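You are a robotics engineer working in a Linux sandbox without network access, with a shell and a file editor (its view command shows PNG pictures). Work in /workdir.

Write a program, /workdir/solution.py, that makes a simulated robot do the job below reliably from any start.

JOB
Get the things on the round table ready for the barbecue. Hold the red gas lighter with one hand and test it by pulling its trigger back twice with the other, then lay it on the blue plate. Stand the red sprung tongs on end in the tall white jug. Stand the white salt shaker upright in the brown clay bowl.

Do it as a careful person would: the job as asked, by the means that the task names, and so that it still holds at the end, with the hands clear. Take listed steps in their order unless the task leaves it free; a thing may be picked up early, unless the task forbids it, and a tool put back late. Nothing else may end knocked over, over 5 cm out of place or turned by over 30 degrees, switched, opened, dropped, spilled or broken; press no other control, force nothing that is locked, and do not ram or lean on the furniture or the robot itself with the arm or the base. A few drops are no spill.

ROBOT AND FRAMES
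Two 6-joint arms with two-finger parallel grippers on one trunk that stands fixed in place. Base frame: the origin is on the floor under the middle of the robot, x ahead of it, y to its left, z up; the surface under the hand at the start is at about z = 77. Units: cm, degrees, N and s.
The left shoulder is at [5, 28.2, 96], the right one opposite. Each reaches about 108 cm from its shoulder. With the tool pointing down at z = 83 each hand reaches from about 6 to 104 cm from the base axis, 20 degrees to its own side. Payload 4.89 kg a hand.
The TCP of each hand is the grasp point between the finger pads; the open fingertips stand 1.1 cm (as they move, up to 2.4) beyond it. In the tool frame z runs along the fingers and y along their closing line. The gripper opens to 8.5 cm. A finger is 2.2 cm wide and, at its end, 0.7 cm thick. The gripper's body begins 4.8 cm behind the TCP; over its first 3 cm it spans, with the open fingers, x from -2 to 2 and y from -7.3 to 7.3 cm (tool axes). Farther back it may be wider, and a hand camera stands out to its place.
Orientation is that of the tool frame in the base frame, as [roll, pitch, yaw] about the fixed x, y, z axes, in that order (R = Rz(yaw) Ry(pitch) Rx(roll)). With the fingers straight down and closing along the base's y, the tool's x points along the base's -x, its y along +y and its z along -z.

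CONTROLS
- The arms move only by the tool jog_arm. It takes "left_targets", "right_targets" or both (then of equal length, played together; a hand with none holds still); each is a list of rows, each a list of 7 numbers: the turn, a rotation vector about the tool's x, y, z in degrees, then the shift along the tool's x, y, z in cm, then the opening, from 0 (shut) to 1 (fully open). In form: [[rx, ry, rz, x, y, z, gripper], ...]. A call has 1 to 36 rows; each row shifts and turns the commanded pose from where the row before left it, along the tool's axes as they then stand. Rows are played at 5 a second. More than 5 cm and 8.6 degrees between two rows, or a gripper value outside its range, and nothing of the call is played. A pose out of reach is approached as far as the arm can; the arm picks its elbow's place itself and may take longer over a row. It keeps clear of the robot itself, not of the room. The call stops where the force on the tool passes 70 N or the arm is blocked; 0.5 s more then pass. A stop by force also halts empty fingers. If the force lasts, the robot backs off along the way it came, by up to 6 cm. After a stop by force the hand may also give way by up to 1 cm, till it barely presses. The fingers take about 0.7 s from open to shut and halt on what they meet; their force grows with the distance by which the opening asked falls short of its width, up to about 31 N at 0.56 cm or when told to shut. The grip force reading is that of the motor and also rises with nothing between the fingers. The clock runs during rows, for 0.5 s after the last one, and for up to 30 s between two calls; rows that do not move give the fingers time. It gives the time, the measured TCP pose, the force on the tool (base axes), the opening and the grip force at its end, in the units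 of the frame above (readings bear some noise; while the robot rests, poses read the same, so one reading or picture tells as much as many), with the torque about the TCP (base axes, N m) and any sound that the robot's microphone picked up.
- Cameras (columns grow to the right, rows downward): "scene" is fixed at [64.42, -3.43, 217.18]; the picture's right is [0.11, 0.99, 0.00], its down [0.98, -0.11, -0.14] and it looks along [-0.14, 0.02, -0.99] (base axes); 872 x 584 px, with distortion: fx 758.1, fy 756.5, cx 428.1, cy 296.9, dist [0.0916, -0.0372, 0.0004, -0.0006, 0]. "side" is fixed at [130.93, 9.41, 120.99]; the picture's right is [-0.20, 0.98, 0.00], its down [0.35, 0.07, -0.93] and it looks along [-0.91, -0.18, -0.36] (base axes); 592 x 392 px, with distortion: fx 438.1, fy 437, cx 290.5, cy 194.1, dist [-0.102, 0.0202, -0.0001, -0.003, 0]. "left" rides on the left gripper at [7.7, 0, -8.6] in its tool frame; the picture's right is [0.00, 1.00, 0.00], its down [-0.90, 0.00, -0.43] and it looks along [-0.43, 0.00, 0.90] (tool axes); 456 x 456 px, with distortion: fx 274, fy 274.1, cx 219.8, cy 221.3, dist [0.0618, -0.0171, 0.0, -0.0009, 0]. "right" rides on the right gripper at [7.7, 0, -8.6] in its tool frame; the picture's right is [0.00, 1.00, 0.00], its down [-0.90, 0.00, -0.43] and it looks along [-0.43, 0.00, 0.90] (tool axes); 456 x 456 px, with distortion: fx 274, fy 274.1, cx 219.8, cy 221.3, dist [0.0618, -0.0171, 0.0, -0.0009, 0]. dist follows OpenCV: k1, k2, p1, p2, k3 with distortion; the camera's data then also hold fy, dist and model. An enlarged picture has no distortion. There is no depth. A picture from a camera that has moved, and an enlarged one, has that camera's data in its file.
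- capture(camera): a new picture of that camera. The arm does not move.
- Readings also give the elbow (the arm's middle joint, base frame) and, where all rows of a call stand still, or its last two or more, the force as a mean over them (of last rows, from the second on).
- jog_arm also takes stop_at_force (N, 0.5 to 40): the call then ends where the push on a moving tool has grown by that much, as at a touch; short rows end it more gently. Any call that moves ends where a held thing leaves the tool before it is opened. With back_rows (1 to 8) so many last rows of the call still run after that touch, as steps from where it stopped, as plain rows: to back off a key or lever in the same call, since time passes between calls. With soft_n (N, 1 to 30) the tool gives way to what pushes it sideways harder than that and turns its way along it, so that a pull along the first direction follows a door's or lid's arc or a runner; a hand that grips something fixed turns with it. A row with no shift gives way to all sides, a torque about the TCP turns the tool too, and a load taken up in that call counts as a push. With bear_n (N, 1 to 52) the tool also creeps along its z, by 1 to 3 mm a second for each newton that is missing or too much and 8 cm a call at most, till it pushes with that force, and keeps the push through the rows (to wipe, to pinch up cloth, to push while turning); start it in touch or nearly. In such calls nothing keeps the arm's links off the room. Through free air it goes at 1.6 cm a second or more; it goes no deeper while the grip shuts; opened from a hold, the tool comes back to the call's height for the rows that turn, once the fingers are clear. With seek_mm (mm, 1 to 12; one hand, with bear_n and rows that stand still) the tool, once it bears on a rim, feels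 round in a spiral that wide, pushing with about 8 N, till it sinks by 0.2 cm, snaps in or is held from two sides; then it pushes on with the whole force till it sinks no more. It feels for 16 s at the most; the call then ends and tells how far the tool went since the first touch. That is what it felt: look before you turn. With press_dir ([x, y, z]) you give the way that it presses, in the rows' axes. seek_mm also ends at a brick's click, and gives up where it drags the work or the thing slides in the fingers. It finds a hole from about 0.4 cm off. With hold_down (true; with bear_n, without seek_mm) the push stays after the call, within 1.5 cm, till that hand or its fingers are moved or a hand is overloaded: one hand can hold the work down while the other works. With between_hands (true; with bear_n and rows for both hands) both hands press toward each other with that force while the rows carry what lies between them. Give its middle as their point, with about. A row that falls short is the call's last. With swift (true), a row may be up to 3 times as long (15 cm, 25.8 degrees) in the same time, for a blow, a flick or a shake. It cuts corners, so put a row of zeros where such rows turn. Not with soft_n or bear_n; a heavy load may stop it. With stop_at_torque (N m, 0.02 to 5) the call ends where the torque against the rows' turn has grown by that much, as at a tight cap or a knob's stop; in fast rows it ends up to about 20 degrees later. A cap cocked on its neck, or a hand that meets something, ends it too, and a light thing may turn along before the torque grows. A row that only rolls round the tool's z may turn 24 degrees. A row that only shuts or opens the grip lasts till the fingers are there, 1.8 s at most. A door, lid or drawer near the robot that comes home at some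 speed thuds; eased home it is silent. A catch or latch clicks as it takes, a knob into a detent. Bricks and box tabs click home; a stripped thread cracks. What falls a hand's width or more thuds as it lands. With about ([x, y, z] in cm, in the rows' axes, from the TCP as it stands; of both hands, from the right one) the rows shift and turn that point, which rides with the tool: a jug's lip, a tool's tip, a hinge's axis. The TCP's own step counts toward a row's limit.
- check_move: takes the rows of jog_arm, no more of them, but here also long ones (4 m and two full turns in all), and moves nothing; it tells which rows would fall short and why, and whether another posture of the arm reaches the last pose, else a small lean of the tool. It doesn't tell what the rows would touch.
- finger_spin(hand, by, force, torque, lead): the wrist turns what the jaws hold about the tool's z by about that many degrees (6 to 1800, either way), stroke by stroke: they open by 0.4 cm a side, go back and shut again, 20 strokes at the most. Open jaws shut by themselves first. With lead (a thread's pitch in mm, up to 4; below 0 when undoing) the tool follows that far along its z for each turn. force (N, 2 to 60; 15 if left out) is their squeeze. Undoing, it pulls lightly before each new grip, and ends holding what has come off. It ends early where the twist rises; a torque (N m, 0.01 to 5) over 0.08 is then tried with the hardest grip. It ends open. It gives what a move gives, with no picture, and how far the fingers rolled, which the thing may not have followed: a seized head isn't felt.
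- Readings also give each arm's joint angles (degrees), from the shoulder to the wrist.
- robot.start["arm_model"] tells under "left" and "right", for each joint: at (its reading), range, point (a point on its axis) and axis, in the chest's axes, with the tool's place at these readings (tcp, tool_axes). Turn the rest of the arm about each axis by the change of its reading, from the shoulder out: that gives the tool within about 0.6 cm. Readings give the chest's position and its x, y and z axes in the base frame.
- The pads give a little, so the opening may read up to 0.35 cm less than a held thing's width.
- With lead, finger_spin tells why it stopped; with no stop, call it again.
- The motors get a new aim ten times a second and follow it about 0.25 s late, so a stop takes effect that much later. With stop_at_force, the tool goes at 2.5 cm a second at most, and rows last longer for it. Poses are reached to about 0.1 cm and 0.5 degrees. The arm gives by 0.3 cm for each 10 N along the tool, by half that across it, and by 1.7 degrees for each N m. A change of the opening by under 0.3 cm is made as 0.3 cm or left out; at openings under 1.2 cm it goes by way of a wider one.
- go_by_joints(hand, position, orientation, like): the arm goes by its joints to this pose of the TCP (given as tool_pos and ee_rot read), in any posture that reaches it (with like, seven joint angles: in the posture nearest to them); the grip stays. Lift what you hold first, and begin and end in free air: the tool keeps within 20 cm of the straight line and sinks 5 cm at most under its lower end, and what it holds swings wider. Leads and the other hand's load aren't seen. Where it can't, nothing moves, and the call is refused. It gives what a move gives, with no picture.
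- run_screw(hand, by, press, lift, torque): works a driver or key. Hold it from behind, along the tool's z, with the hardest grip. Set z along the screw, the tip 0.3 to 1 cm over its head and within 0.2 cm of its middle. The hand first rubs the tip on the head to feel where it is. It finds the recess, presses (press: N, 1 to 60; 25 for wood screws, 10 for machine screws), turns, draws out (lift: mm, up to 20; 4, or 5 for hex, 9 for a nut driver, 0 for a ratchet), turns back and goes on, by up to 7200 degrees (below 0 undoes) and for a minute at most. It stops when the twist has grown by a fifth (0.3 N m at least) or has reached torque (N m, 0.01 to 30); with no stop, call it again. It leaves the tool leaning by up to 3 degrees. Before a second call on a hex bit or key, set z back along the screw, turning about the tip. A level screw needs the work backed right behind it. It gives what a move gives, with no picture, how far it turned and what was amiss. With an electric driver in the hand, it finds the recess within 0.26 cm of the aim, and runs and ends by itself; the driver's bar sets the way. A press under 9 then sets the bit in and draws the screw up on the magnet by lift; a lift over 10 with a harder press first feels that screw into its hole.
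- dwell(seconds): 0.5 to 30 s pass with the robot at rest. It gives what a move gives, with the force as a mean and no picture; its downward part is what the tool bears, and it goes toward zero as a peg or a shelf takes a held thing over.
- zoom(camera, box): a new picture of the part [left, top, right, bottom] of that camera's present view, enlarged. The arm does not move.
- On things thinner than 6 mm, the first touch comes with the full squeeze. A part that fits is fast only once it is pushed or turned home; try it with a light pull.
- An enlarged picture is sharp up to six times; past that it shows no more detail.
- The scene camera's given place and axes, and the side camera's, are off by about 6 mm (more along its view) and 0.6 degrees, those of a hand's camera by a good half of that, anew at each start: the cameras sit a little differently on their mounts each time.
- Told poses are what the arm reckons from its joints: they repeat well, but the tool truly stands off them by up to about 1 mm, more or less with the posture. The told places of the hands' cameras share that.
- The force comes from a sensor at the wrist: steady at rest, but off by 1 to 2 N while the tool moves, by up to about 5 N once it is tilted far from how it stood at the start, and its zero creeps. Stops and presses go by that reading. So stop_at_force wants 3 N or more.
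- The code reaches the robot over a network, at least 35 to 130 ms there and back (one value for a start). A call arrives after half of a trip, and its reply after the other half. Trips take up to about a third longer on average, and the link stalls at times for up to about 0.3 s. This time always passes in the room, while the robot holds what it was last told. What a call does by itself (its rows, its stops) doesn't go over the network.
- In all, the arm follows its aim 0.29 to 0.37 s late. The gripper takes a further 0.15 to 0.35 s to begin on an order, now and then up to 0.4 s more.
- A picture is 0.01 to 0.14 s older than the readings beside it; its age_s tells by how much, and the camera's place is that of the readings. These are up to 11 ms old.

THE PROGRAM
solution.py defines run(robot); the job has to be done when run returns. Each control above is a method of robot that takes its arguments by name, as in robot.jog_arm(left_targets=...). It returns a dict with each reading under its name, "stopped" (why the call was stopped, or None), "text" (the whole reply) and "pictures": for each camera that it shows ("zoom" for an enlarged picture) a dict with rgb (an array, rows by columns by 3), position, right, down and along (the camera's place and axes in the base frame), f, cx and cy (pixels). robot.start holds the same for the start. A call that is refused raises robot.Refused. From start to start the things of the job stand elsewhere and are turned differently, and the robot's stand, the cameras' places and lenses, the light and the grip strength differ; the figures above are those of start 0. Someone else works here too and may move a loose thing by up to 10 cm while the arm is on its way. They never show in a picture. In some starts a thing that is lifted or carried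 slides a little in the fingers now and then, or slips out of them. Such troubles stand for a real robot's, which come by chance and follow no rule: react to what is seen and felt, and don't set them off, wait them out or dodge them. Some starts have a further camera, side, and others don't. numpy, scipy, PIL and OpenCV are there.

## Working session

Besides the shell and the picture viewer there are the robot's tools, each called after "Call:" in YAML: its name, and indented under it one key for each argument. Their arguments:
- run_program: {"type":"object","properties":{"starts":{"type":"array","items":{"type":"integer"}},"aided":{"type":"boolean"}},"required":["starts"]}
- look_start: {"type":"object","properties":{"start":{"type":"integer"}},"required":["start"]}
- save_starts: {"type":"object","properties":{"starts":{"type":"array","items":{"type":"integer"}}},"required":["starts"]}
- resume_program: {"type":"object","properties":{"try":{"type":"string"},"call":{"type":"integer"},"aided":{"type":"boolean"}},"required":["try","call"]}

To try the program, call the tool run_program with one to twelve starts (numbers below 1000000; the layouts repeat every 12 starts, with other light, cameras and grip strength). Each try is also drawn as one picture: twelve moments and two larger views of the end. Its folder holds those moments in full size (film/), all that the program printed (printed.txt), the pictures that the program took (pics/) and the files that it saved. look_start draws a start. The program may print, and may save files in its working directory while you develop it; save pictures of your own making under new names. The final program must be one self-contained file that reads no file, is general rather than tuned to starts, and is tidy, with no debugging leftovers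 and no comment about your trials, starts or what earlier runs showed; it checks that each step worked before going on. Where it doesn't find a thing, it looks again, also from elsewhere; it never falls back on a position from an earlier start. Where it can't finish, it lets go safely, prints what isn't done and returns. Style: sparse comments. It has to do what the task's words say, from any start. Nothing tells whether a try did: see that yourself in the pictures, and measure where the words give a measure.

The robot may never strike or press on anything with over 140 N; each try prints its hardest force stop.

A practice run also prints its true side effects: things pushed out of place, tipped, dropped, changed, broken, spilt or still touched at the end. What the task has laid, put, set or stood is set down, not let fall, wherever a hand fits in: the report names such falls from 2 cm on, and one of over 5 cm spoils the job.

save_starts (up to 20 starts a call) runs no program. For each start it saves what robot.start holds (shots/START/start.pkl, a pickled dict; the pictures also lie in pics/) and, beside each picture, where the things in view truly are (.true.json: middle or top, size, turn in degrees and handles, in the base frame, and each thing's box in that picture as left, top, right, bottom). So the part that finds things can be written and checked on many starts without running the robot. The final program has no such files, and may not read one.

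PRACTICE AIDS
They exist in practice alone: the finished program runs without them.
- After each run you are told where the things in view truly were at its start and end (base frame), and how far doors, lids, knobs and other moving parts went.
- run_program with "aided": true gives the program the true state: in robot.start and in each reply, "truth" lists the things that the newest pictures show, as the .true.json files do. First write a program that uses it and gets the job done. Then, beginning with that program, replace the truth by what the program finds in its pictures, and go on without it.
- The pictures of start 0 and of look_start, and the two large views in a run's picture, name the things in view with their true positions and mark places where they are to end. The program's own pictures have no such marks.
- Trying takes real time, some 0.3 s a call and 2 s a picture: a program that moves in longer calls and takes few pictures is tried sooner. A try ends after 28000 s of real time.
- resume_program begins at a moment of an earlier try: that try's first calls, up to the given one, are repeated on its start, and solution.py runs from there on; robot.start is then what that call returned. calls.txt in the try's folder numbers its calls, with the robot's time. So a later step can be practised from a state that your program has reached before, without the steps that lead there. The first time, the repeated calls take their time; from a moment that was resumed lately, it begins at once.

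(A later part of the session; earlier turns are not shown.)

Call:
run_program:
  starts: [100,101,102,103,104,105,106,107,108,109,110,111]

```text
start 100: the program ran to its end; ended at 326 s after 156 calls; force stops 0; side effects: none; picture: runs/029_start100/film.png
truly, at the start (base frame, cm): gas lighter middle [41.6, -5.0, 78.1], turned 25.0 degrees; lighter trigger middle [39.1, -6.1, 79.6], slid to -0.0 (shut 0.0, open 0.4); enamel plate middle [49.4, -24.7, 78.1], turned 56.0 degrees; tongs middle [68.4, -9.6, 78.5], turned -33.0 degrees; jug top [98.9, 2.2, 77.4], turned 47.0 degrees; salt shaker middle [99.1, -49.4, 80.8], turned -107.0 degrees; clay bowl middle [91.7, -28.1, 80.1], turned -110.0 degrees
truly, at the end (base frame, cm): gas lighter middle [49.4, -25.4, 79.3], turned -89.0 degrees; lighter trigger middle [50.8, -22.6, 79.3], slid to -0.0 (shut 0.0, open 0.4); enamel plate middle [49.4, -24.7, 78.1], turned 56.0 degrees; tongs middle [98.5, 0.8, 90.8], turned -135.0 degrees; jug top [98.8, 2.2, 77.4], turned 47.0 degrees; salt shaker middle [91.8, -28.1, 81.3], turned -97.0 degrees; clay bowl middle [91.7, -28.1, 80.1], turned -110.0 degrees
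truly, parts that move: lighter trigger slides from 0 (shut) to 4 (open) mm: -0 at the start, -0 to 4 on the way, -0 at the end
Setback: the lighter slipped out of the right hand.
All done.

start 101: the program ran to its end; ended at 270 s after 127 calls; force stops 0; side effects: none; picture: runs/029_start101/film.png
truly, at the start (base frame, cm): gas lighter middle [39.0, -0.3, 78.1], turned -159.0 degrees; lighter trigger middle [41.6, 0.7, 79.6], slid to -0.0 (shut 0.0, open 0.4); enamel plate middle [49.0, -23.0, 78.1], turned 0.0 degrees; tongs middle [55.0, 11.4, 78.5], turned -171.0 degrees; jug top [56.6, 27.5, 77.4], turned 126.0 degrees; salt shaker middle [73.1, 6.0, 80.8], turned 8.0 degrees; clay bowl middle [73.7, -9.4, 80.1], turned -128.0 degrees; jug middle [55.3, 29.2, 85.0], turned 126.0 degrees; tea sachet middle [90.7, 21.8, 80.1], turned 110.0 degrees; tea sachet middle [94.0, 23.0, 80.1], turned 110.0 degrees; sachet box middle [94.0, 23.0, 79.7], turned 20.0 degrees; tea sachet middle [97.3, 24.2, 80.1], turned 110.0 degrees; pepper shaker middle [99.0, 6.0, 80.8], turned 0.0 degrees
truly, at the end (base frame, cm): gas lighter middle [48.9, -23.3, 79.2], turned -100.0 degrees; lighter trigger middle [49.6, -20.6, 80.7], slid to -0.0 (shut 0.0, open 0.4); enamel plate middle [49.0, -23.0, 78.1], turned 0.0 degrees; tongs middle [57.5, 27.8, 90.8], turned 21.0 degrees; jug top [56.6, 27.5, 77.4], turned 125.0 degrees; salt shaker middle [73.1, -9.6, 81.3], turned -2.0 degrees; clay bowl middle [73.7, -9.4, 80.1], turned -128.0 degrees; jug middle [55.3, 29.2, 85.0], turned 125.0 degrees
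truly, parts that move: lighter trigger slides from 0 (shut) to 4 (open) mm: -0 at the start, -0 to 4 on the way, -0 at the end
All done.

start 102: the program ran to its end; ended at 345 s after 161 calls; force stops 0; side effects: none; picture: runs/029_start102/film.png
truly, at the start (base frame, cm): gas lighter middle [48.2, -2.3, 78.1], turned 4.0 degrees; lighter trigger middle [45.5, -2.5, 79.6], slid to -0.0 (shut 0.0, open 0.4); enamel plate middle [51.0, -22.0, 78.1], turned 0.0 degrees; tongs middle [42.5, 20.2, 78.5], turned 95.0 degrees; jug top [55.6, 8.0, 77.4], turned 81.0 degrees; salt shaker middle [106.7, 14.6, 80.8], turned 66.0 degrees; clay bowl middle [76.1, -6.0, 80.1], turned 176.0 degrees; jug middle [55.9, 10.1, 85.0], turned 81.0 degrees; tea sachet middle [85.7, 26.8, 80.1], turned 110.0 degrees; tea sachet middle [89.0, 28.0, 80.1], turned 110.0 degrees; sachet box middle [89.0, 28.0, 79.7], turned 20.0 degrees; tea sachet middle [92.3, 29.2, 80.1], turned 110.0 degrees
truly, at the end (base frame, cm): gas lighter middle [51.1, -21.8, 79.2], turned 71.0 degrees; lighter trigger middle [50.2, -24.4, 80.7], slid to -0.0 (shut 0.0, open 0.4); enamel plate middle [51.0, -22.0, 78.1], turned 0.0 degrees; tongs middle [53.9, 9.1, 90.8], turned 62.0 degrees; jug top [55.6, 8.0, 77.4], turned 81.0 degrees; salt shaker middle [75.8, -6.1, 81.3], turned -18.0 degrees; clay bowl middle [76.1, -6.0, 80.1], turned 176.0 degrees
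truly, parts that move: lighter trigger slides from 0 (shut) to 4 (open) mm: -0 at the start, -0 to 4 on the way, -0 at the end
Setback: the tongs slipped out of the left hand.
All done.

start 103: the program ran to its end; ended at 266 s after 127 calls; force stops 0; side effects: none; picture: runs/029_start103/film.png
truly, at the start (base frame, cm): gas lighter middle [44.0, -0.6, 78.1], turned -7.0 degrees; lighter trigger middle [41.3, -0.2, 79.6], slid to -0.0 (shut 0.0, open 0.4); enamel plate middle [48.4, -27.5, 78.1], turned -20.0 degrees; tongs middle [45.3, 11.7, 78.5], turned -180.0 degrees; jug top [61.8, 23.4, 77.4], turned -19.0 degrees; salt shaker middle [103.6, -11.5, 80.8], turned -140.0 degrees; clay bowl middle [76.2, -14.4, 80.1], turned -24.0 degrees; jug middle [63.8, 22.7, 85.0], turned -19.0 degrees
truly, at the end (base frame, cm): gas lighter middle [48.9, -27.4, 79.2], turned 50.0 degrees; lighter trigger middle [47.1, -29.5, 80.7], slid to -0.0 (shut 0.0, open 0.4); enamel plate middle [48.4, -27.5, 78.1], turned -20.0 degrees; tongs middle [61.4, 21.4, 90.8], turned -2.0 degrees; salt shaker middle [76.2, -14.6, 81.3], turned -144.0 degrees; clay bowl middle [76.2, -14.4, 80.1], turned -23.0 degrees; jug middle [63.8, 22.7, 85.0], turned -19.0 degrees
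truly, parts that move: lighter trigger slides from 0 (shut) to 4 (open) mm: -0 at the start, -0 to 4 on the way, -0 at the end
All done.

start 104: the program ran to its end; ended at 280 s after 138 calls; force stops 0; side effects: none; picture: runs/029_start104/film.png
truly, at the start (base frame, cm): gas lighter middle [47.3, -6.3, 78.1], turned -13.0 degrees; lighter trigger middle [44.6, -5.7, 79.6], slid to -0.0 (shut 0.0, open 0.4); enamel plate middle [52.9, -28.3, 78.1], turned 76.0 degrees; tongs middle [52.5, 23.0, 78.5], turned -81.0 degrees; salt shaker middle [105.3, -5.0, 80.8], turned -136.0 degrees; clay bowl middle [67.8, -4.0, 80.1], turned 0.0 degrees; jug middle [67.4, 20.8, 85.0], turned -26.0 degrees
truly, at the end (base frame, cm): gas lighter middle [52.7, -28.3, 79.3], turned 60.0 degrees; lighter trigger middle [51.3, -30.6, 80.9], slid to -0.0 (shut 0.0, open 0.4); enamel plate middle [52.9, -28.3, 78.1], turned 76.0 degrees; tongs middle [66.8, 21.7, 90.8], turned -55.0 degrees; salt shaker middle [67.3, -4.3, 81.3], turned -120.0 degrees; clay bowl middle [67.8, -4.0, 80.1], turned 0.0 degrees
truly, parts that move: lighter trigger slides from 0 (shut) to 4 (open) mm: -0 at the start, -0 to 4 on the way, -0 at the end
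Setback: lost sight of the tongs on the way there.
All done.

start 105: the program ran to its end; ended at 279 s after 129 calls; force stops 0; side effects: none; picture: runs/029_start105/film.png
truly, at the start (base frame, cm): gas lighter middle [41.8, -7.5, 78.1], turned 68.0 degrees; lighter trigger middle [40.8, -10.1, 79.6], slid to -0.0 (shut 0.0, open 0.4); enamel plate middle [60.4, -21.4, 78.1], turned 99.0 degrees; tongs middle [59.6, 13.3, 78.5], turned -65.0 degrees; jug top [60.2, 35.3, 77.4], turned 81.0 degrees; salt shaker middle [103.4, 4.5, 80.8], turned 174.0 degrees; clay bowl middle [90.2, -0.1, 80.1], turned -66.0 degrees; jug middle [60.5, 37.4, 85.0], turned 81.0 degrees
truly, at the end (base frame, cm): gas lighter middle [60.7, -21.1, 79.2], turned 69.0 degrees; lighter trigger middle [59.6, -23.6, 80.7], slid to -0.0 (shut 0.0, open 0.4); enamel plate middle [60.4, -21.5, 78.1], turned 98.0 degrees; tongs middle [62.0, 35.5, 90.8], turned -41.0 degrees; jug top [60.2, 35.3, 77.4], turned 81.0 degrees; salt shaker middle [90.7, 0.2, 81.3], turned 174.0 degrees; clay bowl middle [90.2, -0.1, 80.1], turned -66.0 degrees; jug middle [60.6, 37.4, 85.0], turned 81.0 degrees
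truly, parts that move: lighter trigger slides from 0 (shut) to 4 (open) mm: -0 at the start, -0 to 4 on the way, -0 at the end
All done.

start 106: the program ran to its end; ended at 296 s after 139 calls; force stops 0; side effects: none; picture: runs/029_start106/film.png
truly, at the start (base frame, cm): gas lighter middle [44.7, 1.7, 78.1], turned -152.0 degrees; lighter trigger middle [47.1, 2.9, 79.6], slid to -0.0 (shut 0.0, open 0.4); enamel plate middle [51.1, -25.3, 78.1], turned -137.0 degrees; tongs middle [63.8, 16.3, 78.5], turned -166.0 degrees; salt shaker middle [110.8, -57.0, 80.8], turned -79.0 degrees; clay bowl middle [85.0, -27.3, 80.1], turned -53.0 degrees; jug middle [95.1, 11.3, 85.0], turned 78.0 degrees
truly, at the end (base frame, cm): gas lighter middle [50.8, -26.0, 79.2], turned -100.0 degrees; lighter trigger middle [51.3, -23.3, 80.6], slid to -0.0 (shut 0.0, open 0.4); enamel plate middle [51.1, -25.3, 78.1], turned -137.0 degrees; tongs middle [93.4, 7.7, 90.8], turned -175.0 degrees; jug top [94.6, 9.1, 77.4], turned 79.0 degrees; salt shaker middle [85.1, -27.1, 81.3], turned -57.0 degrees; clay bowl middle [85.0, -27.3, 80.1], turned -53.0 degrees
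truly, parts that move: lighter trigger slides from 0 (shut) to 4 (open) mm: -0 at the start, -0 to 4 on the way, -0 at the end
Setback: lost sight of the salt on the way there.
All done.

start 107: the program ran to its end; ended at 284 s after 140 calls; force stops 0; side effects: none; picture: runs/029_start107/film.png
truly, at the start (base frame, cm): gas lighter middle [50.3, 1.8, 78.1], turned -53.0 degrees; lighter trigger middle [48.6, 4.0, 79.6], slid to -0.0 (shut 0.0, open 0.4); enamel plate middle [58.6, -26.7, 78.1], turned 11.0 degrees; tongs middle [39.9, 14.6, 78.5], turned -90.0 degrees; jug top [66.7, 32.2, 77.4], turned -62.0 degrees; salt shaker middle [99.3, -4.4, 80.8], turned 91.0 degrees; clay bowl middle [76.5, -1.1, 80.1], turned 37.0 degrees; jug middle [67.7, 30.3, 85.0], turned -62.0 degrees
truly, at the end (base frame, cm): gas lighter middle [59.0, -26.1, 79.3], turned 58.0 degrees; lighter trigger middle [57.4, -28.4, 80.7], slid to -0.0 (shut 0.0, open 0.4); enamel plate middle [58.6, -26.8, 78.1], turned 11.0 degrees; tongs middle [68.7, 32.7, 90.8], turned -80.0 degrees; jug top [66.7, 32.2, 77.4], turned -62.0 degrees; salt shaker middle [76.7, -0.6, 81.3], turned 101.0 degrees; clay bowl middle [76.5, -1.1, 80.1], turned 37.0 degrees; jug middle [67.7, 30.3, 85.0], turned -62.0 degrees
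truly, parts that move: lighter trigger slides from 0 (shut) to 4 (open) mm: -0 at the start, -0 to 4 on the way, -0 at the end
Setback: lost sight of the lighter on the way there.
All done.

start 108: the program ran to its end; ended at 359 s after 168 calls; force stops 0; side effects: none; picture: runs/029_start108/film.png
truly, at the start (base frame, cm): gas lighter middle [34.1, -5.0, 78.1], turned 173.0 degrees; lighter trigger middle [36.8, -5.4, 79.6], slid to -0.0 (shut 0.0, open 0.4); enamel plate middle [52.6, -29.0, 78.1], turned -167.0 degrees; tongs middle [38.1, 11.2, 78.5], turned -146.0 degrees; jug top [53.3, 29.8, 77.4], turned 159.0 degrees; salt shaker middle [81.8, -14.0, 80.8], turned -100.0 degrees; clay bowl middle [62.8, 6.6, 80.1], turned 69.0 degrees; jug middle [51.3, 30.6, 85.0], turned 159.0 degrees; tea sachet middle [85.7, 21.8, 80.1], turned 110.0 degrees; tea sachet middle [89.0, 23.0, 80.1], turned 110.0 degrees; sachet box middle [89.0, 23.0, 79.7], turned 20.0 degrees; tea sachet middle [92.3, 24.2, 80.1], turned 110.0 degrees; pepper shaker middle [89.7, 6.0, 80.8], turned 0.0 degrees
truly, at the end (base frame, cm): gas lighter middle [52.6, -29.7, 79.3], turned -90.0 degrees; lighter trigger middle [51.1, -26.9, 79.5], slid to -0.0 (shut 0.0, open 0.4); enamel plate middle [52.6, -29.0, 78.1], turned -167.0 degrees; tongs middle [54.9, 28.5, 90.8], turned -134.0 degrees; jug top [53.3, 29.8, 77.4], turned 159.0 degrees; salt shaker middle [62.7, 7.0, 81.3], turned -80.0 degrees; clay bowl middle [62.8, 6.6, 80.1], turned 69.0 degrees; jug middle [51.3, 30.6, 85.0], turned 159.0 degrees
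truly, parts that move: lighter trigger slides from 0 (shut) to 4 (open) mm: -0 at the start, -0 to 4 on the way, -0 at the end
Setback: lost sight of the lighter on the way there.
Setback: the lighter slipped out of the right hand.
All done.

start 109: the program ran to its end; ended at 266 s after 128 calls; force stops 0; side effects: none; picture: runs/029_start109/film.png
truly, at the start (base frame, cm): gas lighter middle [44.0, 1.3, 78.1], turned -19.0 degrees; lighter trigger middle [41.4, 2.2, 79.6], slid to -0.0 (shut 0.0, open 0.4); enamel plate middle [49.4, -24.8, 78.1], turned -65.0 degrees; tongs middle [68.5, 10.2, 78.5], turned 167.0 degrees; jug top [55.8, 47.1, 77.4], turned -100.0 degrees; salt shaker middle [96.1, -14.3, 80.8], turned 133.0 degrees; clay bowl middle [81.1, -6.6, 80.1], turned 80.0 degrees; jug middle [55.4, 45.0, 85.0], turned -100.0 degrees; tea sachet middle [85.7, 21.8, 80.1], turned 110.0 degrees; tea sachet middle [89.0, 23.0, 80.1], turned 110.0 degrees; sachet box middle [89.0, 23.0, 79.7], turned 20.0 degrees; tea sachet middle [92.3, 24.2, 80.1], turned 110.0 degrees
truly, at the end (base frame, cm): gas lighter middle [50.1, -24.5, 79.2], turned 48.0 degrees; lighter trigger middle [48.2, -26.4, 80.6], slid to -0.0 (shut 0.0, open 0.4); enamel plate middle [49.4, -24.8, 78.1], turned -65.0 degrees; tongs middle [56.1, 45.3, 90.8], turned -134.0 degrees; salt shaker middle [81.3, -6.3, 81.3], turned 143.0 degrees; clay bowl middle [81.1, -6.6, 80.1], turned 80.0 degrees; jug middle [55.4, 44.9, 85.0], turned -100.0 degrees
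truly, parts that move: lighter trigger slides from 0 (shut) to 4 (open) mm: -0 at the start, -0 to 4 on the way, -0 at the end
All done.

start 110: the program ran to its end; ended at 272 s after 127 calls; force stops 0; side effects: none; picture: runs/029_start110/film.png
truly, at the start (base frame, cm): gas lighter middle [44.8, -12.5, 78.1], turned 175.0 degrees; lighter trigger middle [47.5, -12.7, 79.6], slid to -0.0 (shut 0.0, open 0.4); enamel plate middle [58.2, -30.8, 78.1], turned -168.0 degrees; tongs middle [69.8, 6.8, 78.5], turned 3.0 degrees; salt shaker middle [96.9, 6.1, 80.8], turned -53.0 degrees; clay bowl middle [90.5, -13.3, 80.1], turned -157.0 degrees; jug middle [69.7, 25.7, 85.0], turned -151.0 degrees
truly, at the end (base frame, cm): gas lighter middle [58.6, -30.6, 79.2], turned 58.0 degrees; lighter trigger middle [57.1, -32.8, 80.7], slid to -0.0 (shut 0.0, open 0.4); enamel plate middle [58.2, -30.8, 78.1], turned -168.0 degrees; tongs middle [68.7, 25.1, 90.8], turned 58.0 degrees; salt shaker middle [90.3, -13.3, 81.3], turned -63.0 degrees; clay bowl middle [90.5, -13.3, 80.1], turned -157.0 degrees
truly, parts that move: lighter trigger slides from 0 (shut) to 4 (open) mm: -0 at the start, -0 to 4 on the way, -0 at the end
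All done.

start 111: the program ran to its end; ended at 306 s after 142 calls; force stops 0; side effects: none; picture: runs/029_start111/film.png
truly, at the start (base frame, cm): gas lighter middle [51.4, 4.8, 78.1], turned -147.0 degrees; lighter trigger middle [53.7, 6.3, 79.6], slid to -0.0 (shut 0.0, open 0.4); enamel plate middle [80.4, -12.1, 78.1], turned -17.0 degrees; tongs middle [41.7, 8.4, 78.5], turned -131.0 degrees; jug top [47.1, 49.1, 77.4], turned 49.0 degrees; salt shaker middle [101.7, 57.3, 80.8], turned 80.0 degrees; clay bowl middle [85.4, 30.5, 80.1], turned 116.0 degrees; jug middle [48.5, 50.7, 85.0], turned 49.0 degrees; tea sachet middle [69.9, 44.2, 80.1], turned 155.0 degrees; tea sachet middle [71.4, 47.4, 80.1], turned 155.0 degrees; sachet box middle [71.4, 47.4, 79.7], turned 65.0 degrees; tea sachet middle [72.9, 50.5, 80.1], turned 155.0 degrees
truly, at the end (base frame, cm): gas lighter middle [80.4, -12.4, 79.2], turned -81.0 degrees; lighter trigger middle [80.1, -9.7, 80.7], slid to -0.0 (shut 0.0, open 0.4); enamel plate middle [80.4, -12.1, 78.1], turned -17.0 degrees; tongs middle [46.3, 50.7, 90.8], turned 65.0 degrees; salt shaker middle [84.9, 30.4, 81.3], turned 69.0 degrees; clay bowl middle [85.4, 30.5, 80.1], turned 116.0 degrees; jug middle [48.5, 50.7, 85.0], turned 49.0 degrees
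truly, parts that move: lighter trigger slides from 0 (shut) to 4 (open) mm: -0 at the start, -0 to 4 on the way, -0 at the end
Setback: lost sight of the lighter on the way there.
All done.
```

```bash
cd /workdir; cp solution.py solution_029.bak; ls runs/029_start100 runs/029_start100/film | head -30; head -5 runs/029_start100/calls.txt | cut -c1-200; grep -c -i click runs/029_start1*/calls.txt; grep -n "back_rows" runs/029_start1*/calls.txt | cut -c1-60,400-520 | head -30
```

```text
runs/029_start100:
calls.txt
film
film.png
pics
printed.txt
solution.py

runs/029_start100/film:
00_0s.png
01_12s.png
02_63s.png
03_79s.png
04_91s.png
05_116s.png
06_131s.png
07_163s.png
08_196s.png
09_236s.png
10_279s.png
11_326s.png
1 0.1 s capture
2 2.5 s jog_arm
3 2.5 s capture
4 5.5 s jog_arm
5 5.6 s capture
runs/029_start100/calls.txt:0
runs/029_start101/calls.txt:0
runs/029_start102/calls.txt:0
runs/029_start103/calls.txt:0
runs/029_start104/calls.txt:0
runs/029_start105/calls.txt:0
runs/029_start106/calls.txt:0
runs/029_start107/calls.txt:0
runs/029_start108/calls.txt:0
runs/029_start109/calls.txt:0
runs/029_start110/calls.txt:0
runs/029_start111/calls.txt:0
```

View /workdir/runs/029_start108/film.png

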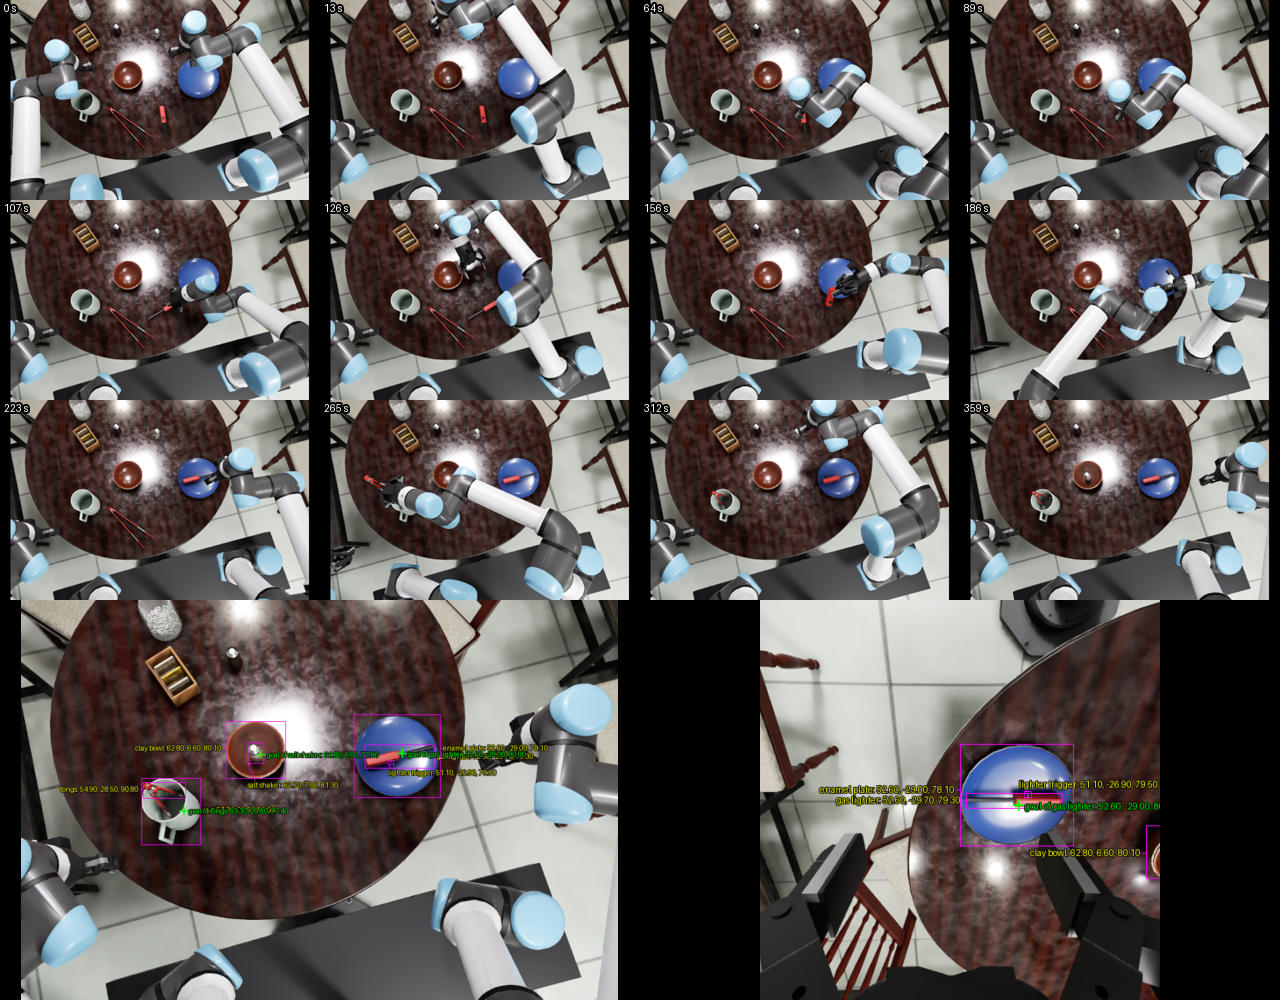

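```bash
cd /workdir; ls runs/029_start100/pics | tail -8; python3 - <<'E'
import glob,cv2,numpy as np
ims=[]
for s in range(100,112):
    f=sorted(glob.glob(f'runs/029_start{s}/film/*.png'))[-1];im=cv2.imread(f);im=cv2.resize(im,(480,322),interpolation=cv2.INTER_AREA)
    cv2.putText(im,str(s),(5,22),0,.7,(0,255,255),2);ims.append(im)
cv2.imwrite('dev/a.png',np.vstack([np.hstack(ims[i:i+3]) for i in range(0,12,3)]))
ims=[]
for s in range(100,112):
    f=sorted(glob.glob(f'runs/029_start{s}/pics/*.png')+glob.glob(f'runs/029_start{s}/pics/*.jpg'))[-1];im=cv2.imread(f);im=cv2.resize(im[80:300,110:330],(260,260))
    cv2.putText(im,str(s),(5,22),0,.7,(0,255,255),2);ims.append(im)
cv2.imwrite('dev/b.png',np.vstack([np.hstack(ims[i:i+6]) for i in range(0,12,6)]))
E
```

```text
161_right.json
161_right.png
169_left.json
169_left.png
174_left.json
174_left.png
182_right.json
182_right.png
```

View /workdir/dev/a.png

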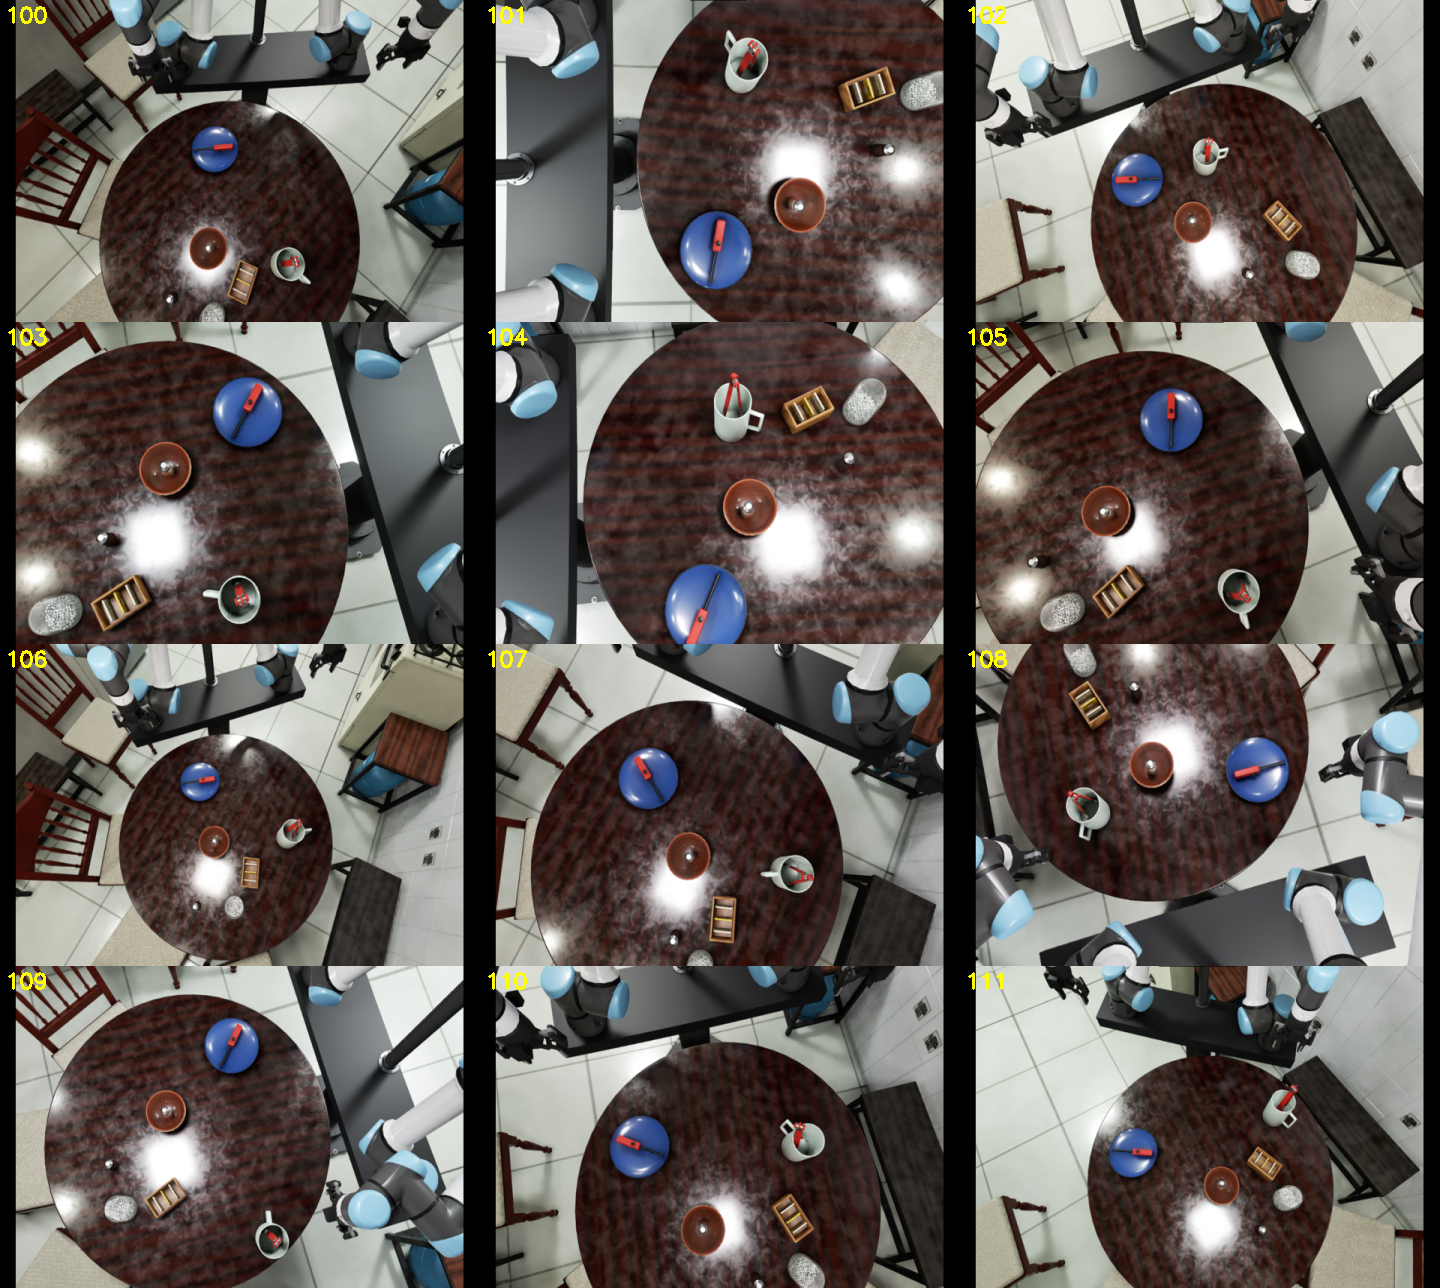

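View /workdir/dev/b.png

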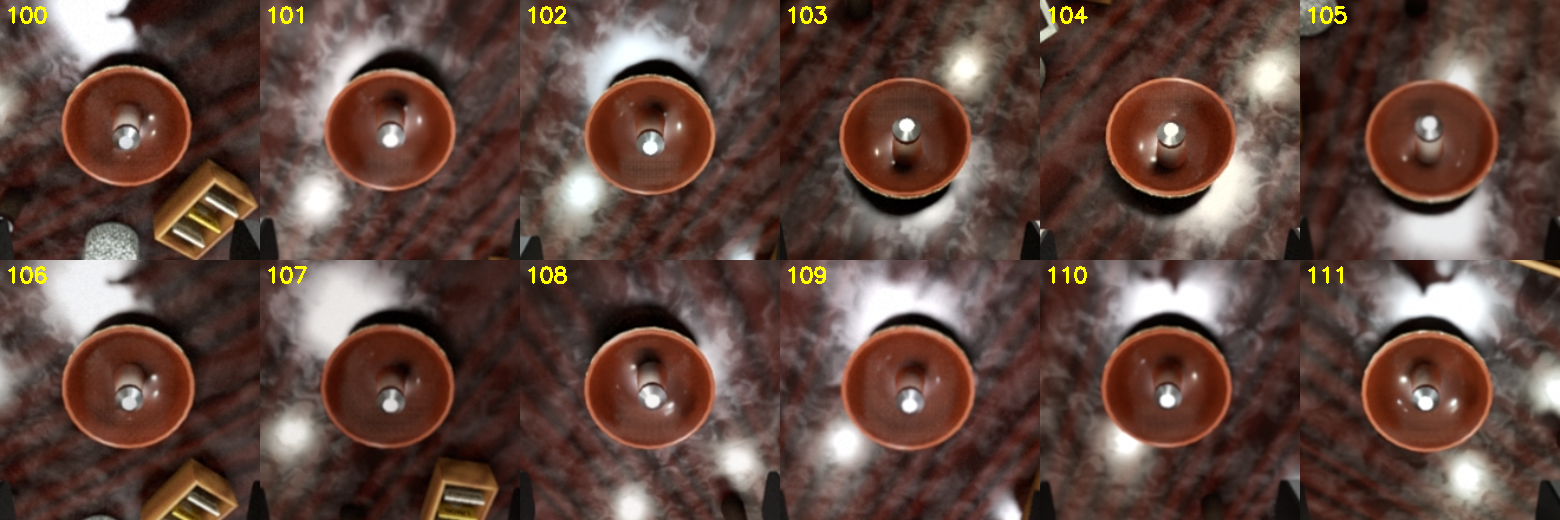

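Call:
run_program:
  starts: [2004,3005,4014,5023,6032,7041,8050,9059,10068,11077,12086,13095]

```text
start 2004: the program ran to its end; ended at 298 s after 142 calls; force stops 0; side effects: none; picture: runs/030_start2004/film.png
truly, at the start (base frame, cm): gas lighter middle [34.1, -5.0, 78.1], turned 173.0 degrees; lighter trigger middle [36.8, -5.4, 79.6], slid to -0.0 (shut 0.0, open 0.4); enamel plate middle [52.6, -29.0, 78.1], turned -167.0 degrees; tongs middle [38.1, 11.2, 78.5], turned -146.0 degrees; jug top [53.3, 29.8, 77.4], turned 159.0 degrees; salt shaker middle [81.8, -14.0, 80.8], turned -100.0 degrees; clay bowl middle [62.8, 6.6, 80.1], turned 69.0 degrees; jug middle [51.3, 30.6, 85.0], turned 159.0 degrees; tea sachet middle [85.7, 21.8, 80.1], turned 110.0 degrees; tea sachet middle [89.0, 23.0, 80.1], turned 110.0 degrees; sachet box middle [89.0, 23.0, 79.7], turned 20.0 degrees; pepper shaker middle [89.7, 6.0, 80.8], turned 0.0 degrees; tea sachet middle [92.3, 24.2, 80.1], turned 110.0 degrees
truly, at the end (base frame, cm): gas lighter middle [52.9, -29.1, 79.3], turned 60.0 degrees; lighter trigger middle [51.4, -31.3, 80.8], slid to -0.0 (shut 0.0, open 0.4); enamel plate middle [52.6, -29.1, 78.1], turned -167.0 degrees; tongs middle [53.6, 28.6, 90.8], turned -48.0 degrees; salt shaker middle [62.2, 6.6, 81.3], turned -80.0 degrees; clay bowl middle [62.8, 6.6, 80.1], turned 69.0 degrees; jug middle [51.3, 30.6, 85.0], turned 159.0 degrees
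truly, parts that move: lighter trigger slides from 0 (shut) to 4 (open) mm: -0 at the start, -0 to 4 on the way, -0 at the end
Setback: lost sight of the lighter on the way there.
All done.

start 3005: the program ran to its end; ended at 283 s after 136 calls; force stops 0; side effects: none; picture: runs/030_start3005/film.png
truly, at the start (base frame, cm): gas lighter middle [39.0, -0.3, 78.1], turned -159.0 degrees; lighter trigger middle [41.6, 0.7, 79.6], slid to -0.0 (shut 0.0, open 0.4); enamel plate middle [49.0, -23.0, 78.1], turned 0.0 degrees; tongs middle [55.0, 11.4, 78.5], turned -171.0 degrees; jug top [56.6, 27.5, 77.4], turned 126.0 degrees; salt shaker middle [73.1, 6.0, 80.8], turned 8.0 degrees; clay bowl middle [73.7, -9.4, 80.1], turned -128.0 degrees; jug middle [55.3, 29.2, 85.0], turned 126.0 degrees
truly, at the end (base frame, cm): gas lighter middle [49.1, -23.6, 79.2], turned -100.0 degrees; lighter trigger middle [49.6, -20.9, 80.7], slid to -0.0 (shut 0.0, open 0.4); enamel plate middle [49.0, -23.0, 78.1], turned 0.0 degrees; tongs middle [57.9, 28.5, 90.8], turned -12.0 degrees; jug top [56.7, 27.5, 77.4], turned 126.0 degrees; salt shaker middle [73.5, -8.2, 81.3], turned -2.0 degrees; clay bowl middle [73.7, -9.4, 80.1], turned -128.0 degrees; jug middle [55.4, 29.2, 85.0], turned 126.0 degrees
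truly, parts that move: lighter trigger slides from 0 (shut) to 4 (open) mm: -0 at the start, -0 to 4 on the way, -0 at the end
All done.

start 4014: the program ran to its end; ended at 281 s after 127 calls; force stops 0; side effects: none; picture: runs/030_start4014/film.png
truly, at the start (base frame, cm): gas lighter middle [48.2, -2.3, 78.1], turned 4.0 degrees; lighter trigger middle [45.5, -2.5, 79.6], slid to -0.0 (shut 0.0, open 0.4); enamel plate middle [51.0, -22.0, 78.1], turned 0.0 degrees; tongs middle [42.5, 20.2, 78.5], turned 95.0 degrees; jug top [55.6, 8.0, 77.4], turned 81.0 degrees; salt shaker middle [106.7, 14.6, 80.8], turned 66.0 degrees; clay bowl middle [76.1, -6.0, 80.1], turned 176.0 degrees; jug middle [55.9, 10.1, 85.0], turned 81.0 degrees; tea sachet middle [85.7, 26.8, 80.1], turned 110.0 degrees; tea sachet middle [89.0, 28.0, 80.1], turned 110.0 degrees; sachet box middle [89.0, 28.0, 79.7], turned 20.0 degrees; tea sachet middle [92.3, 29.2, 80.1], turned 110.0 degrees
truly, at the end (base frame, cm): gas lighter middle [51.3, -21.7, 79.2], turned 70.0 degrees; lighter trigger middle [50.4, -24.2, 80.7], slid to -0.0 (shut 0.0, open 0.4); enamel plate middle [51.0, -22.0, 78.1], turned 0.0 degrees; tongs middle [54.1, 9.1, 90.8], turned 73.0 degrees; jug top [55.6, 8.0, 77.4], turned 81.0 degrees; salt shaker middle [76.0, -6.2, 81.3], turned -14.0 degrees; clay bowl middle [76.1, -6.0, 80.1], turned 176.0 degrees
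truly, parts that move: lighter trigger slides from 0 (shut) to 4 (open) mm: -0 at the start, -0 to 4 on the way, -0 at the end
All done.

start 5023: the program ran to its end; ended at 265 s after 126 calls; force stops 0; side effects: none; picture: runs/030_start5023/film.png
truly, at the start (base frame, cm): gas lighter middle [44.0, -0.6, 78.1], turned -7.0 degrees; lighter trigger middle [41.3, -0.2, 79.6], slid to -0.0 (shut 0.0, open 0.4); enamel plate middle [48.4, -27.5, 78.1], turned -20.0 degrees; tongs middle [45.3, 11.7, 78.5], turned -180.0 degrees; jug top [61.8, 23.4, 77.4], turned -19.0 degrees; salt shaker middle [103.6, -11.5, 80.8], turned -140.0 degrees; clay bowl middle [76.2, -14.4, 80.1], turned -24.0 degrees; jug middle [63.8, 22.7, 85.0], turned -19.0 degrees
truly, at the end (base frame, cm): gas lighter middle [48.7, -26.9, 79.2], turned 51.0 degrees; lighter trigger middle [47.0, -29.0, 80.6], slid to -0.0 (shut 0.0, open 0.4); enamel plate middle [48.4, -27.5, 78.1], turned -21.0 degrees; tongs middle [60.9, 22.2, 90.8], turned -26.0 degrees; jug top [61.8, 23.5, 77.4], turned -19.0 degrees; salt shaker middle [75.7, -14.7, 81.3], turned -140.0 degrees; clay bowl middle [76.2, -14.4, 80.1], turned -24.0 degrees; jug middle [63.8, 22.7, 85.0], turned -19.0 degrees
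truly, parts that move: lighter trigger slides from 0 (shut) to 4 (open) mm: -0 at the start, -0 to 4 on the way, -0 at the end
All done.

start 6032: the program ran to its end; ended at 267 s after 130 calls; force stops 0; side effects: none; picture: runs/030_start6032/film.png
truly, at the start (base frame, cm): gas lighter middle [47.3, -6.3, 78.1], turned -13.0 degrees; lighter trigger middle [44.6, -5.7, 79.6], slid to -0.0 (shut 0.0, open 0.4); enamel plate middle [52.9, -28.3, 78.1], turned 76.0 degrees; tongs middle [52.5, 23.0, 78.5], turned -81.0 degrees; salt shaker middle [105.3, -5.0, 80.8], turned -136.0 degrees; clay bowl middle [67.8, -4.0, 80.1], turned 0.0 degrees; jug middle [67.4, 20.8, 85.0], turned -26.0 degrees; tea sachet middle [85.7, 21.8, 80.1], turned 110.0 degrees
truly, at the end (base frame, cm): gas lighter middle [52.8, -28.1, 79.3], turned 61.0 degrees; lighter trigger middle [51.5, -30.5, 80.8], slid to -0.0 (shut 0.0, open 0.4); enamel plate middle [52.9, -28.3, 78.1], turned 76.0 degrees; tongs middle [66.8, 21.5, 90.8], turned 67.0 degrees; salt shaker middle [67.6, -4.2, 81.3], turned -127.0 degrees; clay bowl middle [67.8, -4.0, 80.1], turned 0.0 degrees
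truly, parts that move: lighter trigger slides from 0 (shut) to 4 (open) mm: -0 at the start, -0 to 4 on the way, -0 at the end
All done.

start 7041: the program ran to its end; ended at 280 s after 132 calls; force stops 0; side effects: none; picture: runs/030_start7041/film.png
truly, at the start (base frame, cm): gas lighter middle [41.8, -7.5, 78.1], turned 68.0 degrees; lighter trigger middle [40.8, -10.1, 79.6], slid to -0.0 (shut 0.0, open 0.4); enamel plate middle [60.4, -21.4, 78.1], turned 99.0 degrees; tongs middle [59.6, 13.3, 78.5], turned -65.0 degrees; salt shaker middle [103.4, 4.5, 80.8], turned 174.0 degrees; clay bowl middle [90.2, -0.1, 80.1], turned -66.0 degrees; jug middle [60.5, 37.4, 85.0], turned 81.0 degrees
truly, at the end (base frame, cm): gas lighter middle [60.7, -21.1, 79.2], turned 69.0 degrees; lighter trigger middle [59.6, -23.6, 80.7], slid to -0.0 (shut 0.0, open 0.4); enamel plate middle [60.4, -21.5, 78.1], turned 99.0 degrees; tongs middle [61.3, 35.3, 90.8], turned 78.0 degrees; salt shaker middle [90.1, -0.1, 81.3], turned 174.0 degrees; clay bowl middle [90.2, -0.1, 80.1], turned -66.0 degrees; jug middle [60.5, 37.4, 85.0], turned 80.0 degrees
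truly, parts that move: lighter trigger slides from 0 (shut) to 4 (open) mm: -0 at the start, -0 to 4 on the way, -0 at the end
All done.

start 8050: the program ran to its end; ended at 288 s after 127 calls; force stops 0; side effects: none; picture: runs/030_start8050/film.png
truly, at the start (base frame, cm): gas lighter middle [44.7, 1.7, 78.1], turned -152.0 degrees; lighter trigger middle [47.1, 2.9, 79.6], slid to -0.0 (shut 0.0, open 0.4); enamel plate middle [51.1, -25.3, 78.1], turned -137.0 degrees; tongs middle [63.8, 16.3, 78.5], turned -166.0 degrees; salt shaker middle [110.8, -57.0, 80.8], turned -79.0 degrees; clay bowl middle [85.0, -27.3, 80.1], turned -53.0 degrees
truly, at the end (base frame, cm): gas lighter middle [50.8, -25.8, 79.2], turned -100.0 degrees; lighter trigger middle [51.3, -23.2, 80.7], slid to -0.0 (shut 0.0, open 0.4); enamel plate middle [51.1, -25.2, 78.1], turned -137.0 degrees; tongs middle [94.3, 8.2, 90.8], turned -114.0 degrees; salt shaker middle [84.9, -26.9, 81.3], turned -57.0 degrees; clay bowl middle [85.0, -27.3, 80.1], turned -53.0 degrees
truly, parts that move: lighter trigger slides from 0 (shut) to 4 (open) mm: -0 at the start, -0 to 4 on the way, -0 at the end
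All done.

start 9059: the program ran to its end; ended at 267 s after 127 calls; force stops 0; side effects: none; picture: runs/030_start9059/film.png
truly, at the start (base frame, cm): gas lighter middle [50.3, 1.8, 78.1], turned -53.0 degrees; lighter trigger middle [48.6, 4.0, 79.6], slid to -0.0 (shut 0.0, open 0.4); enamel plate middle [58.6, -26.7, 78.1], turned 11.0 degrees; tongs middle [39.9, 14.6, 78.5], turned -90.0 degrees; salt shaker middle [99.3, -4.4, 80.8], turned 91.0 degrees; clay bowl middle [76.5, -1.1, 80.1], turned 37.0 degrees; jug middle [67.7, 30.3, 85.0], turned -62.0 degrees; tea sachet middle [85.7, 16.8, 80.1], turned 110.0 degrees; tea sachet middle [89.0, 18.0, 80.1], turned 110.0 degrees
truly, at the end (base frame, cm): gas lighter middle [58.7, -27.2, 79.3], turned -110.0 degrees; lighter trigger middle [59.5, -24.6, 80.8], slid to -0.0 (shut 0.0, open 0.4); enamel plate middle [58.6, -26.7, 78.1], turned 11.0 degrees; tongs middle [67.9, 32.2, 90.8], turned -61.0 degrees; salt shaker middle [76.7, -0.9, 81.3], turned 101.0 degrees; clay bowl middle [76.5, -1.1, 80.1], turned 37.0 degrees; jug middle [67.7, 30.3, 85.0], turned -62.0 degrees
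truly, parts that move: lighter trigger slides from 0 (shut) to 4 (open) mm: -0 at the start, -0 to 4 on the way, -0 at the end
All done.

start 10068: the program ran to its end; ended at 283 s after 132 calls; force stops 0; side effects: none; picture: runs/030_start10068/film.png
truly, at the start (base frame, cm): gas lighter middle [34.1, -5.0, 78.1], turned 173.0 degrees; lighter trigger middle [36.8, -5.4, 79.6], slid to -0.0 (shut 0.0, open 0.4); enamel plate middle [52.6, -29.0, 78.1], turned -167.0 degrees; tongs middle [38.1, 11.2, 78.5], turned -146.0 degrees; jug top [53.3, 29.8, 77.4], turned 159.0 degrees; salt shaker middle [81.8, -14.0, 80.8], turned -100.0 degrees; clay bowl middle [62.8, 6.6, 80.1], turned 69.0 degrees; jug middle [51.3, 30.6, 85.0], turned 159.0 degrees; tea sachet middle [85.7, 21.8, 80.1], turned 110.0 degrees; tea sachet middle [89.0, 23.0, 80.1], turned 110.0 degrees; sachet box middle [89.0, 23.0, 79.7], turned 20.0 degrees; tea sachet middle [92.3, 24.2, 80.1], turned 110.0 degrees; pepper shaker middle [89.7, 6.0, 80.8], turned 0.0 degrees
truly, at the end (base frame, cm): gas lighter middle [52.9, -28.5, 79.3], turned 60.0 degrees; lighter trigger middle [51.4, -30.9, 80.7], slid to -0.0 (shut 0.0, open 0.4); enamel plate middle [52.6, -29.0, 78.1], turned -167.0 degrees; tongs middle [53.6, 28.5, 90.8], turned -62.0 degrees; salt shaker middle [62.3, 6.5, 81.3], turned -80.0 degrees; clay bowl middle [62.8, 6.6, 80.1], turned 69.0 degrees; jug middle [51.3, 30.6, 85.0], turned 159.0 degrees
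truly, parts that move: lighter trigger slides from 0 (shut) to 4 (open) mm: -0 at the start, -0 to 4 on the way, -0 at the end
All done.

start 11077: the program ran to its end; ended at 279 s after 129 calls; force stops 0; side effects: none; picture: runs/030_start11077/film.png
truly, at the start (base frame, cm): gas lighter middle [44.0, 1.3, 78.1], turned -19.0 degrees; lighter trigger middle [41.4, 2.2, 79.6], slid to -0.0 (shut 0.0, open 0.4); enamel plate middle [49.4, -24.8, 78.1], turned -65.0 degrees; tongs middle [68.5, 10.2, 78.5], turned 167.0 degrees; salt shaker middle [96.1, -14.3, 80.8], turned 133.0 degrees; clay bowl middle [81.1, -6.6, 80.1], turned 80.0 degrees; jug middle [55.4, 45.0, 85.0], turned -100.0 degrees
truly, at the end (base frame, cm): gas lighter middle [50.0, -24.6, 79.2], turned 48.0 degrees; lighter trigger middle [48.1, -26.6, 80.6], slid to -0.0 (shut 0.0, open 0.4); enamel plate middle [49.4, -24.8, 78.1], turned -65.0 degrees; tongs middle [55.8, 45.3, 90.8], turned 16.0 degrees; salt shaker middle [81.1, -6.7, 81.3], turned 143.0 degrees; clay bowl middle [81.1, -6.6, 80.1], turned 80.0 degrees; jug middle [55.4, 44.9, 85.0], turned -100.0 degrees
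truly, parts that move: lighter trigger slides from 0 (shut) to 4 (open) mm: -0 at the start, -0 to 4 on the way, -0 at the end
All done.

start 12086: the program ran to its end; ended at 285 s after 130 calls; force stops 0; side effects: none; picture: runs/030_start12086/film.png
truly, at the start (base frame, cm): gas lighter middle [44.8, -12.5, 78.1], turned 175.0 degrees; lighter trigger middle [47.5, -12.7, 79.6], slid to -0.0 (shut 0.0, open 0.4); enamel plate middle [58.2, -30.8, 78.1], turned -168.0 degrees; tongs middle [69.8, 6.8, 78.5], turned 3.0 degrees; salt shaker middle [96.9, 6.1, 80.8], turned -53.0 degrees; clay bowl middle [90.5, -13.3, 80.1], turned -157.0 degrees; jug middle [69.7, 25.7, 85.0], turned -151.0 degrees; tea sachet middle [90.7, 16.8, 80.1], turned 110.0 degrees
truly, at the end (base frame, cm): gas lighter middle [58.2, -30.6, 79.3], turned 59.0 degrees; lighter trigger middle [56.7, -32.9, 80.8], slid to -0.0 (shut 0.0, open 0.4); enamel plate middle [58.2, -30.8, 78.1], turned -168.0 degrees; tongs middle [70.9, 28.3, 90.8], turned -136.0 degrees; salt shaker middle [90.6, -12.9, 81.3], turned -62.0 degrees; clay bowl middle [90.5, -13.3, 80.1], turned -157.0 degrees
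truly, parts that move: lighter trigger slides from 0 (shut) to 4 (open) mm: -0 at the start, -0 to 4 on the way, -0 at the end
All done.

start 13095: the program ran to its end; ended at 292 s after 139 calls; force stops 0; side effects: none; picture: runs/030_start13095/film.png
truly, at the start (base frame, cm): gas lighter middle [51.4, 4.8, 78.1], turned -147.0 degrees; lighter trigger middle [53.7, 6.3, 79.6], slid to -0.0 (shut 0.0, open 0.4); enamel plate middle [80.4, -12.1, 78.1], turned -17.0 degrees; tongs middle [41.7, 8.4, 78.5], turned -131.0 degrees; salt shaker middle [101.7, 57.3, 80.8], turned 80.0 degrees; clay bowl middle [85.4, 30.5, 80.1], turned 116.0 degrees; jug middle [48.5, 50.7, 85.0], turned 49.0 degrees; tea sachet middle [69.9, 44.2, 80.1], turned 155.0 degrees; tea sachet middle [71.4, 47.4, 80.1], turned 155.0 degrees; sachet box middle [71.4, 47.4, 79.7], turned 65.0 degrees; tea sachet middle [72.9, 50.5, 80.1], turned 155.0 degrees
truly, at the end (base frame, cm): gas lighter middle [80.5, -12.7, 79.2], turned -89.0 degrees; lighter trigger middle [80.4, -10.0, 80.6], slid to -0.0 (shut 0.0, open 0.4); enamel plate middle [80.4, -12.1, 78.1], turned -17.0 degrees; tongs middle [48.1, 50.6, 90.8], turned 148.0 degrees; salt shaker middle [85.2, 30.0, 81.3], turned 10.0 degrees; clay bowl middle [85.4, 30.5, 80.1], turned 116.0 degrees; jug middle [48.5, 50.7, 85.0], turned 49.0 degrees
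truly, parts that move: lighter trigger slides from 0 (shut) to 4 (open) mm: -0 at the start, -0 to 4 on the way, -0 at the end
Setback: lost sight of the tongs on the way there.
All done.
```

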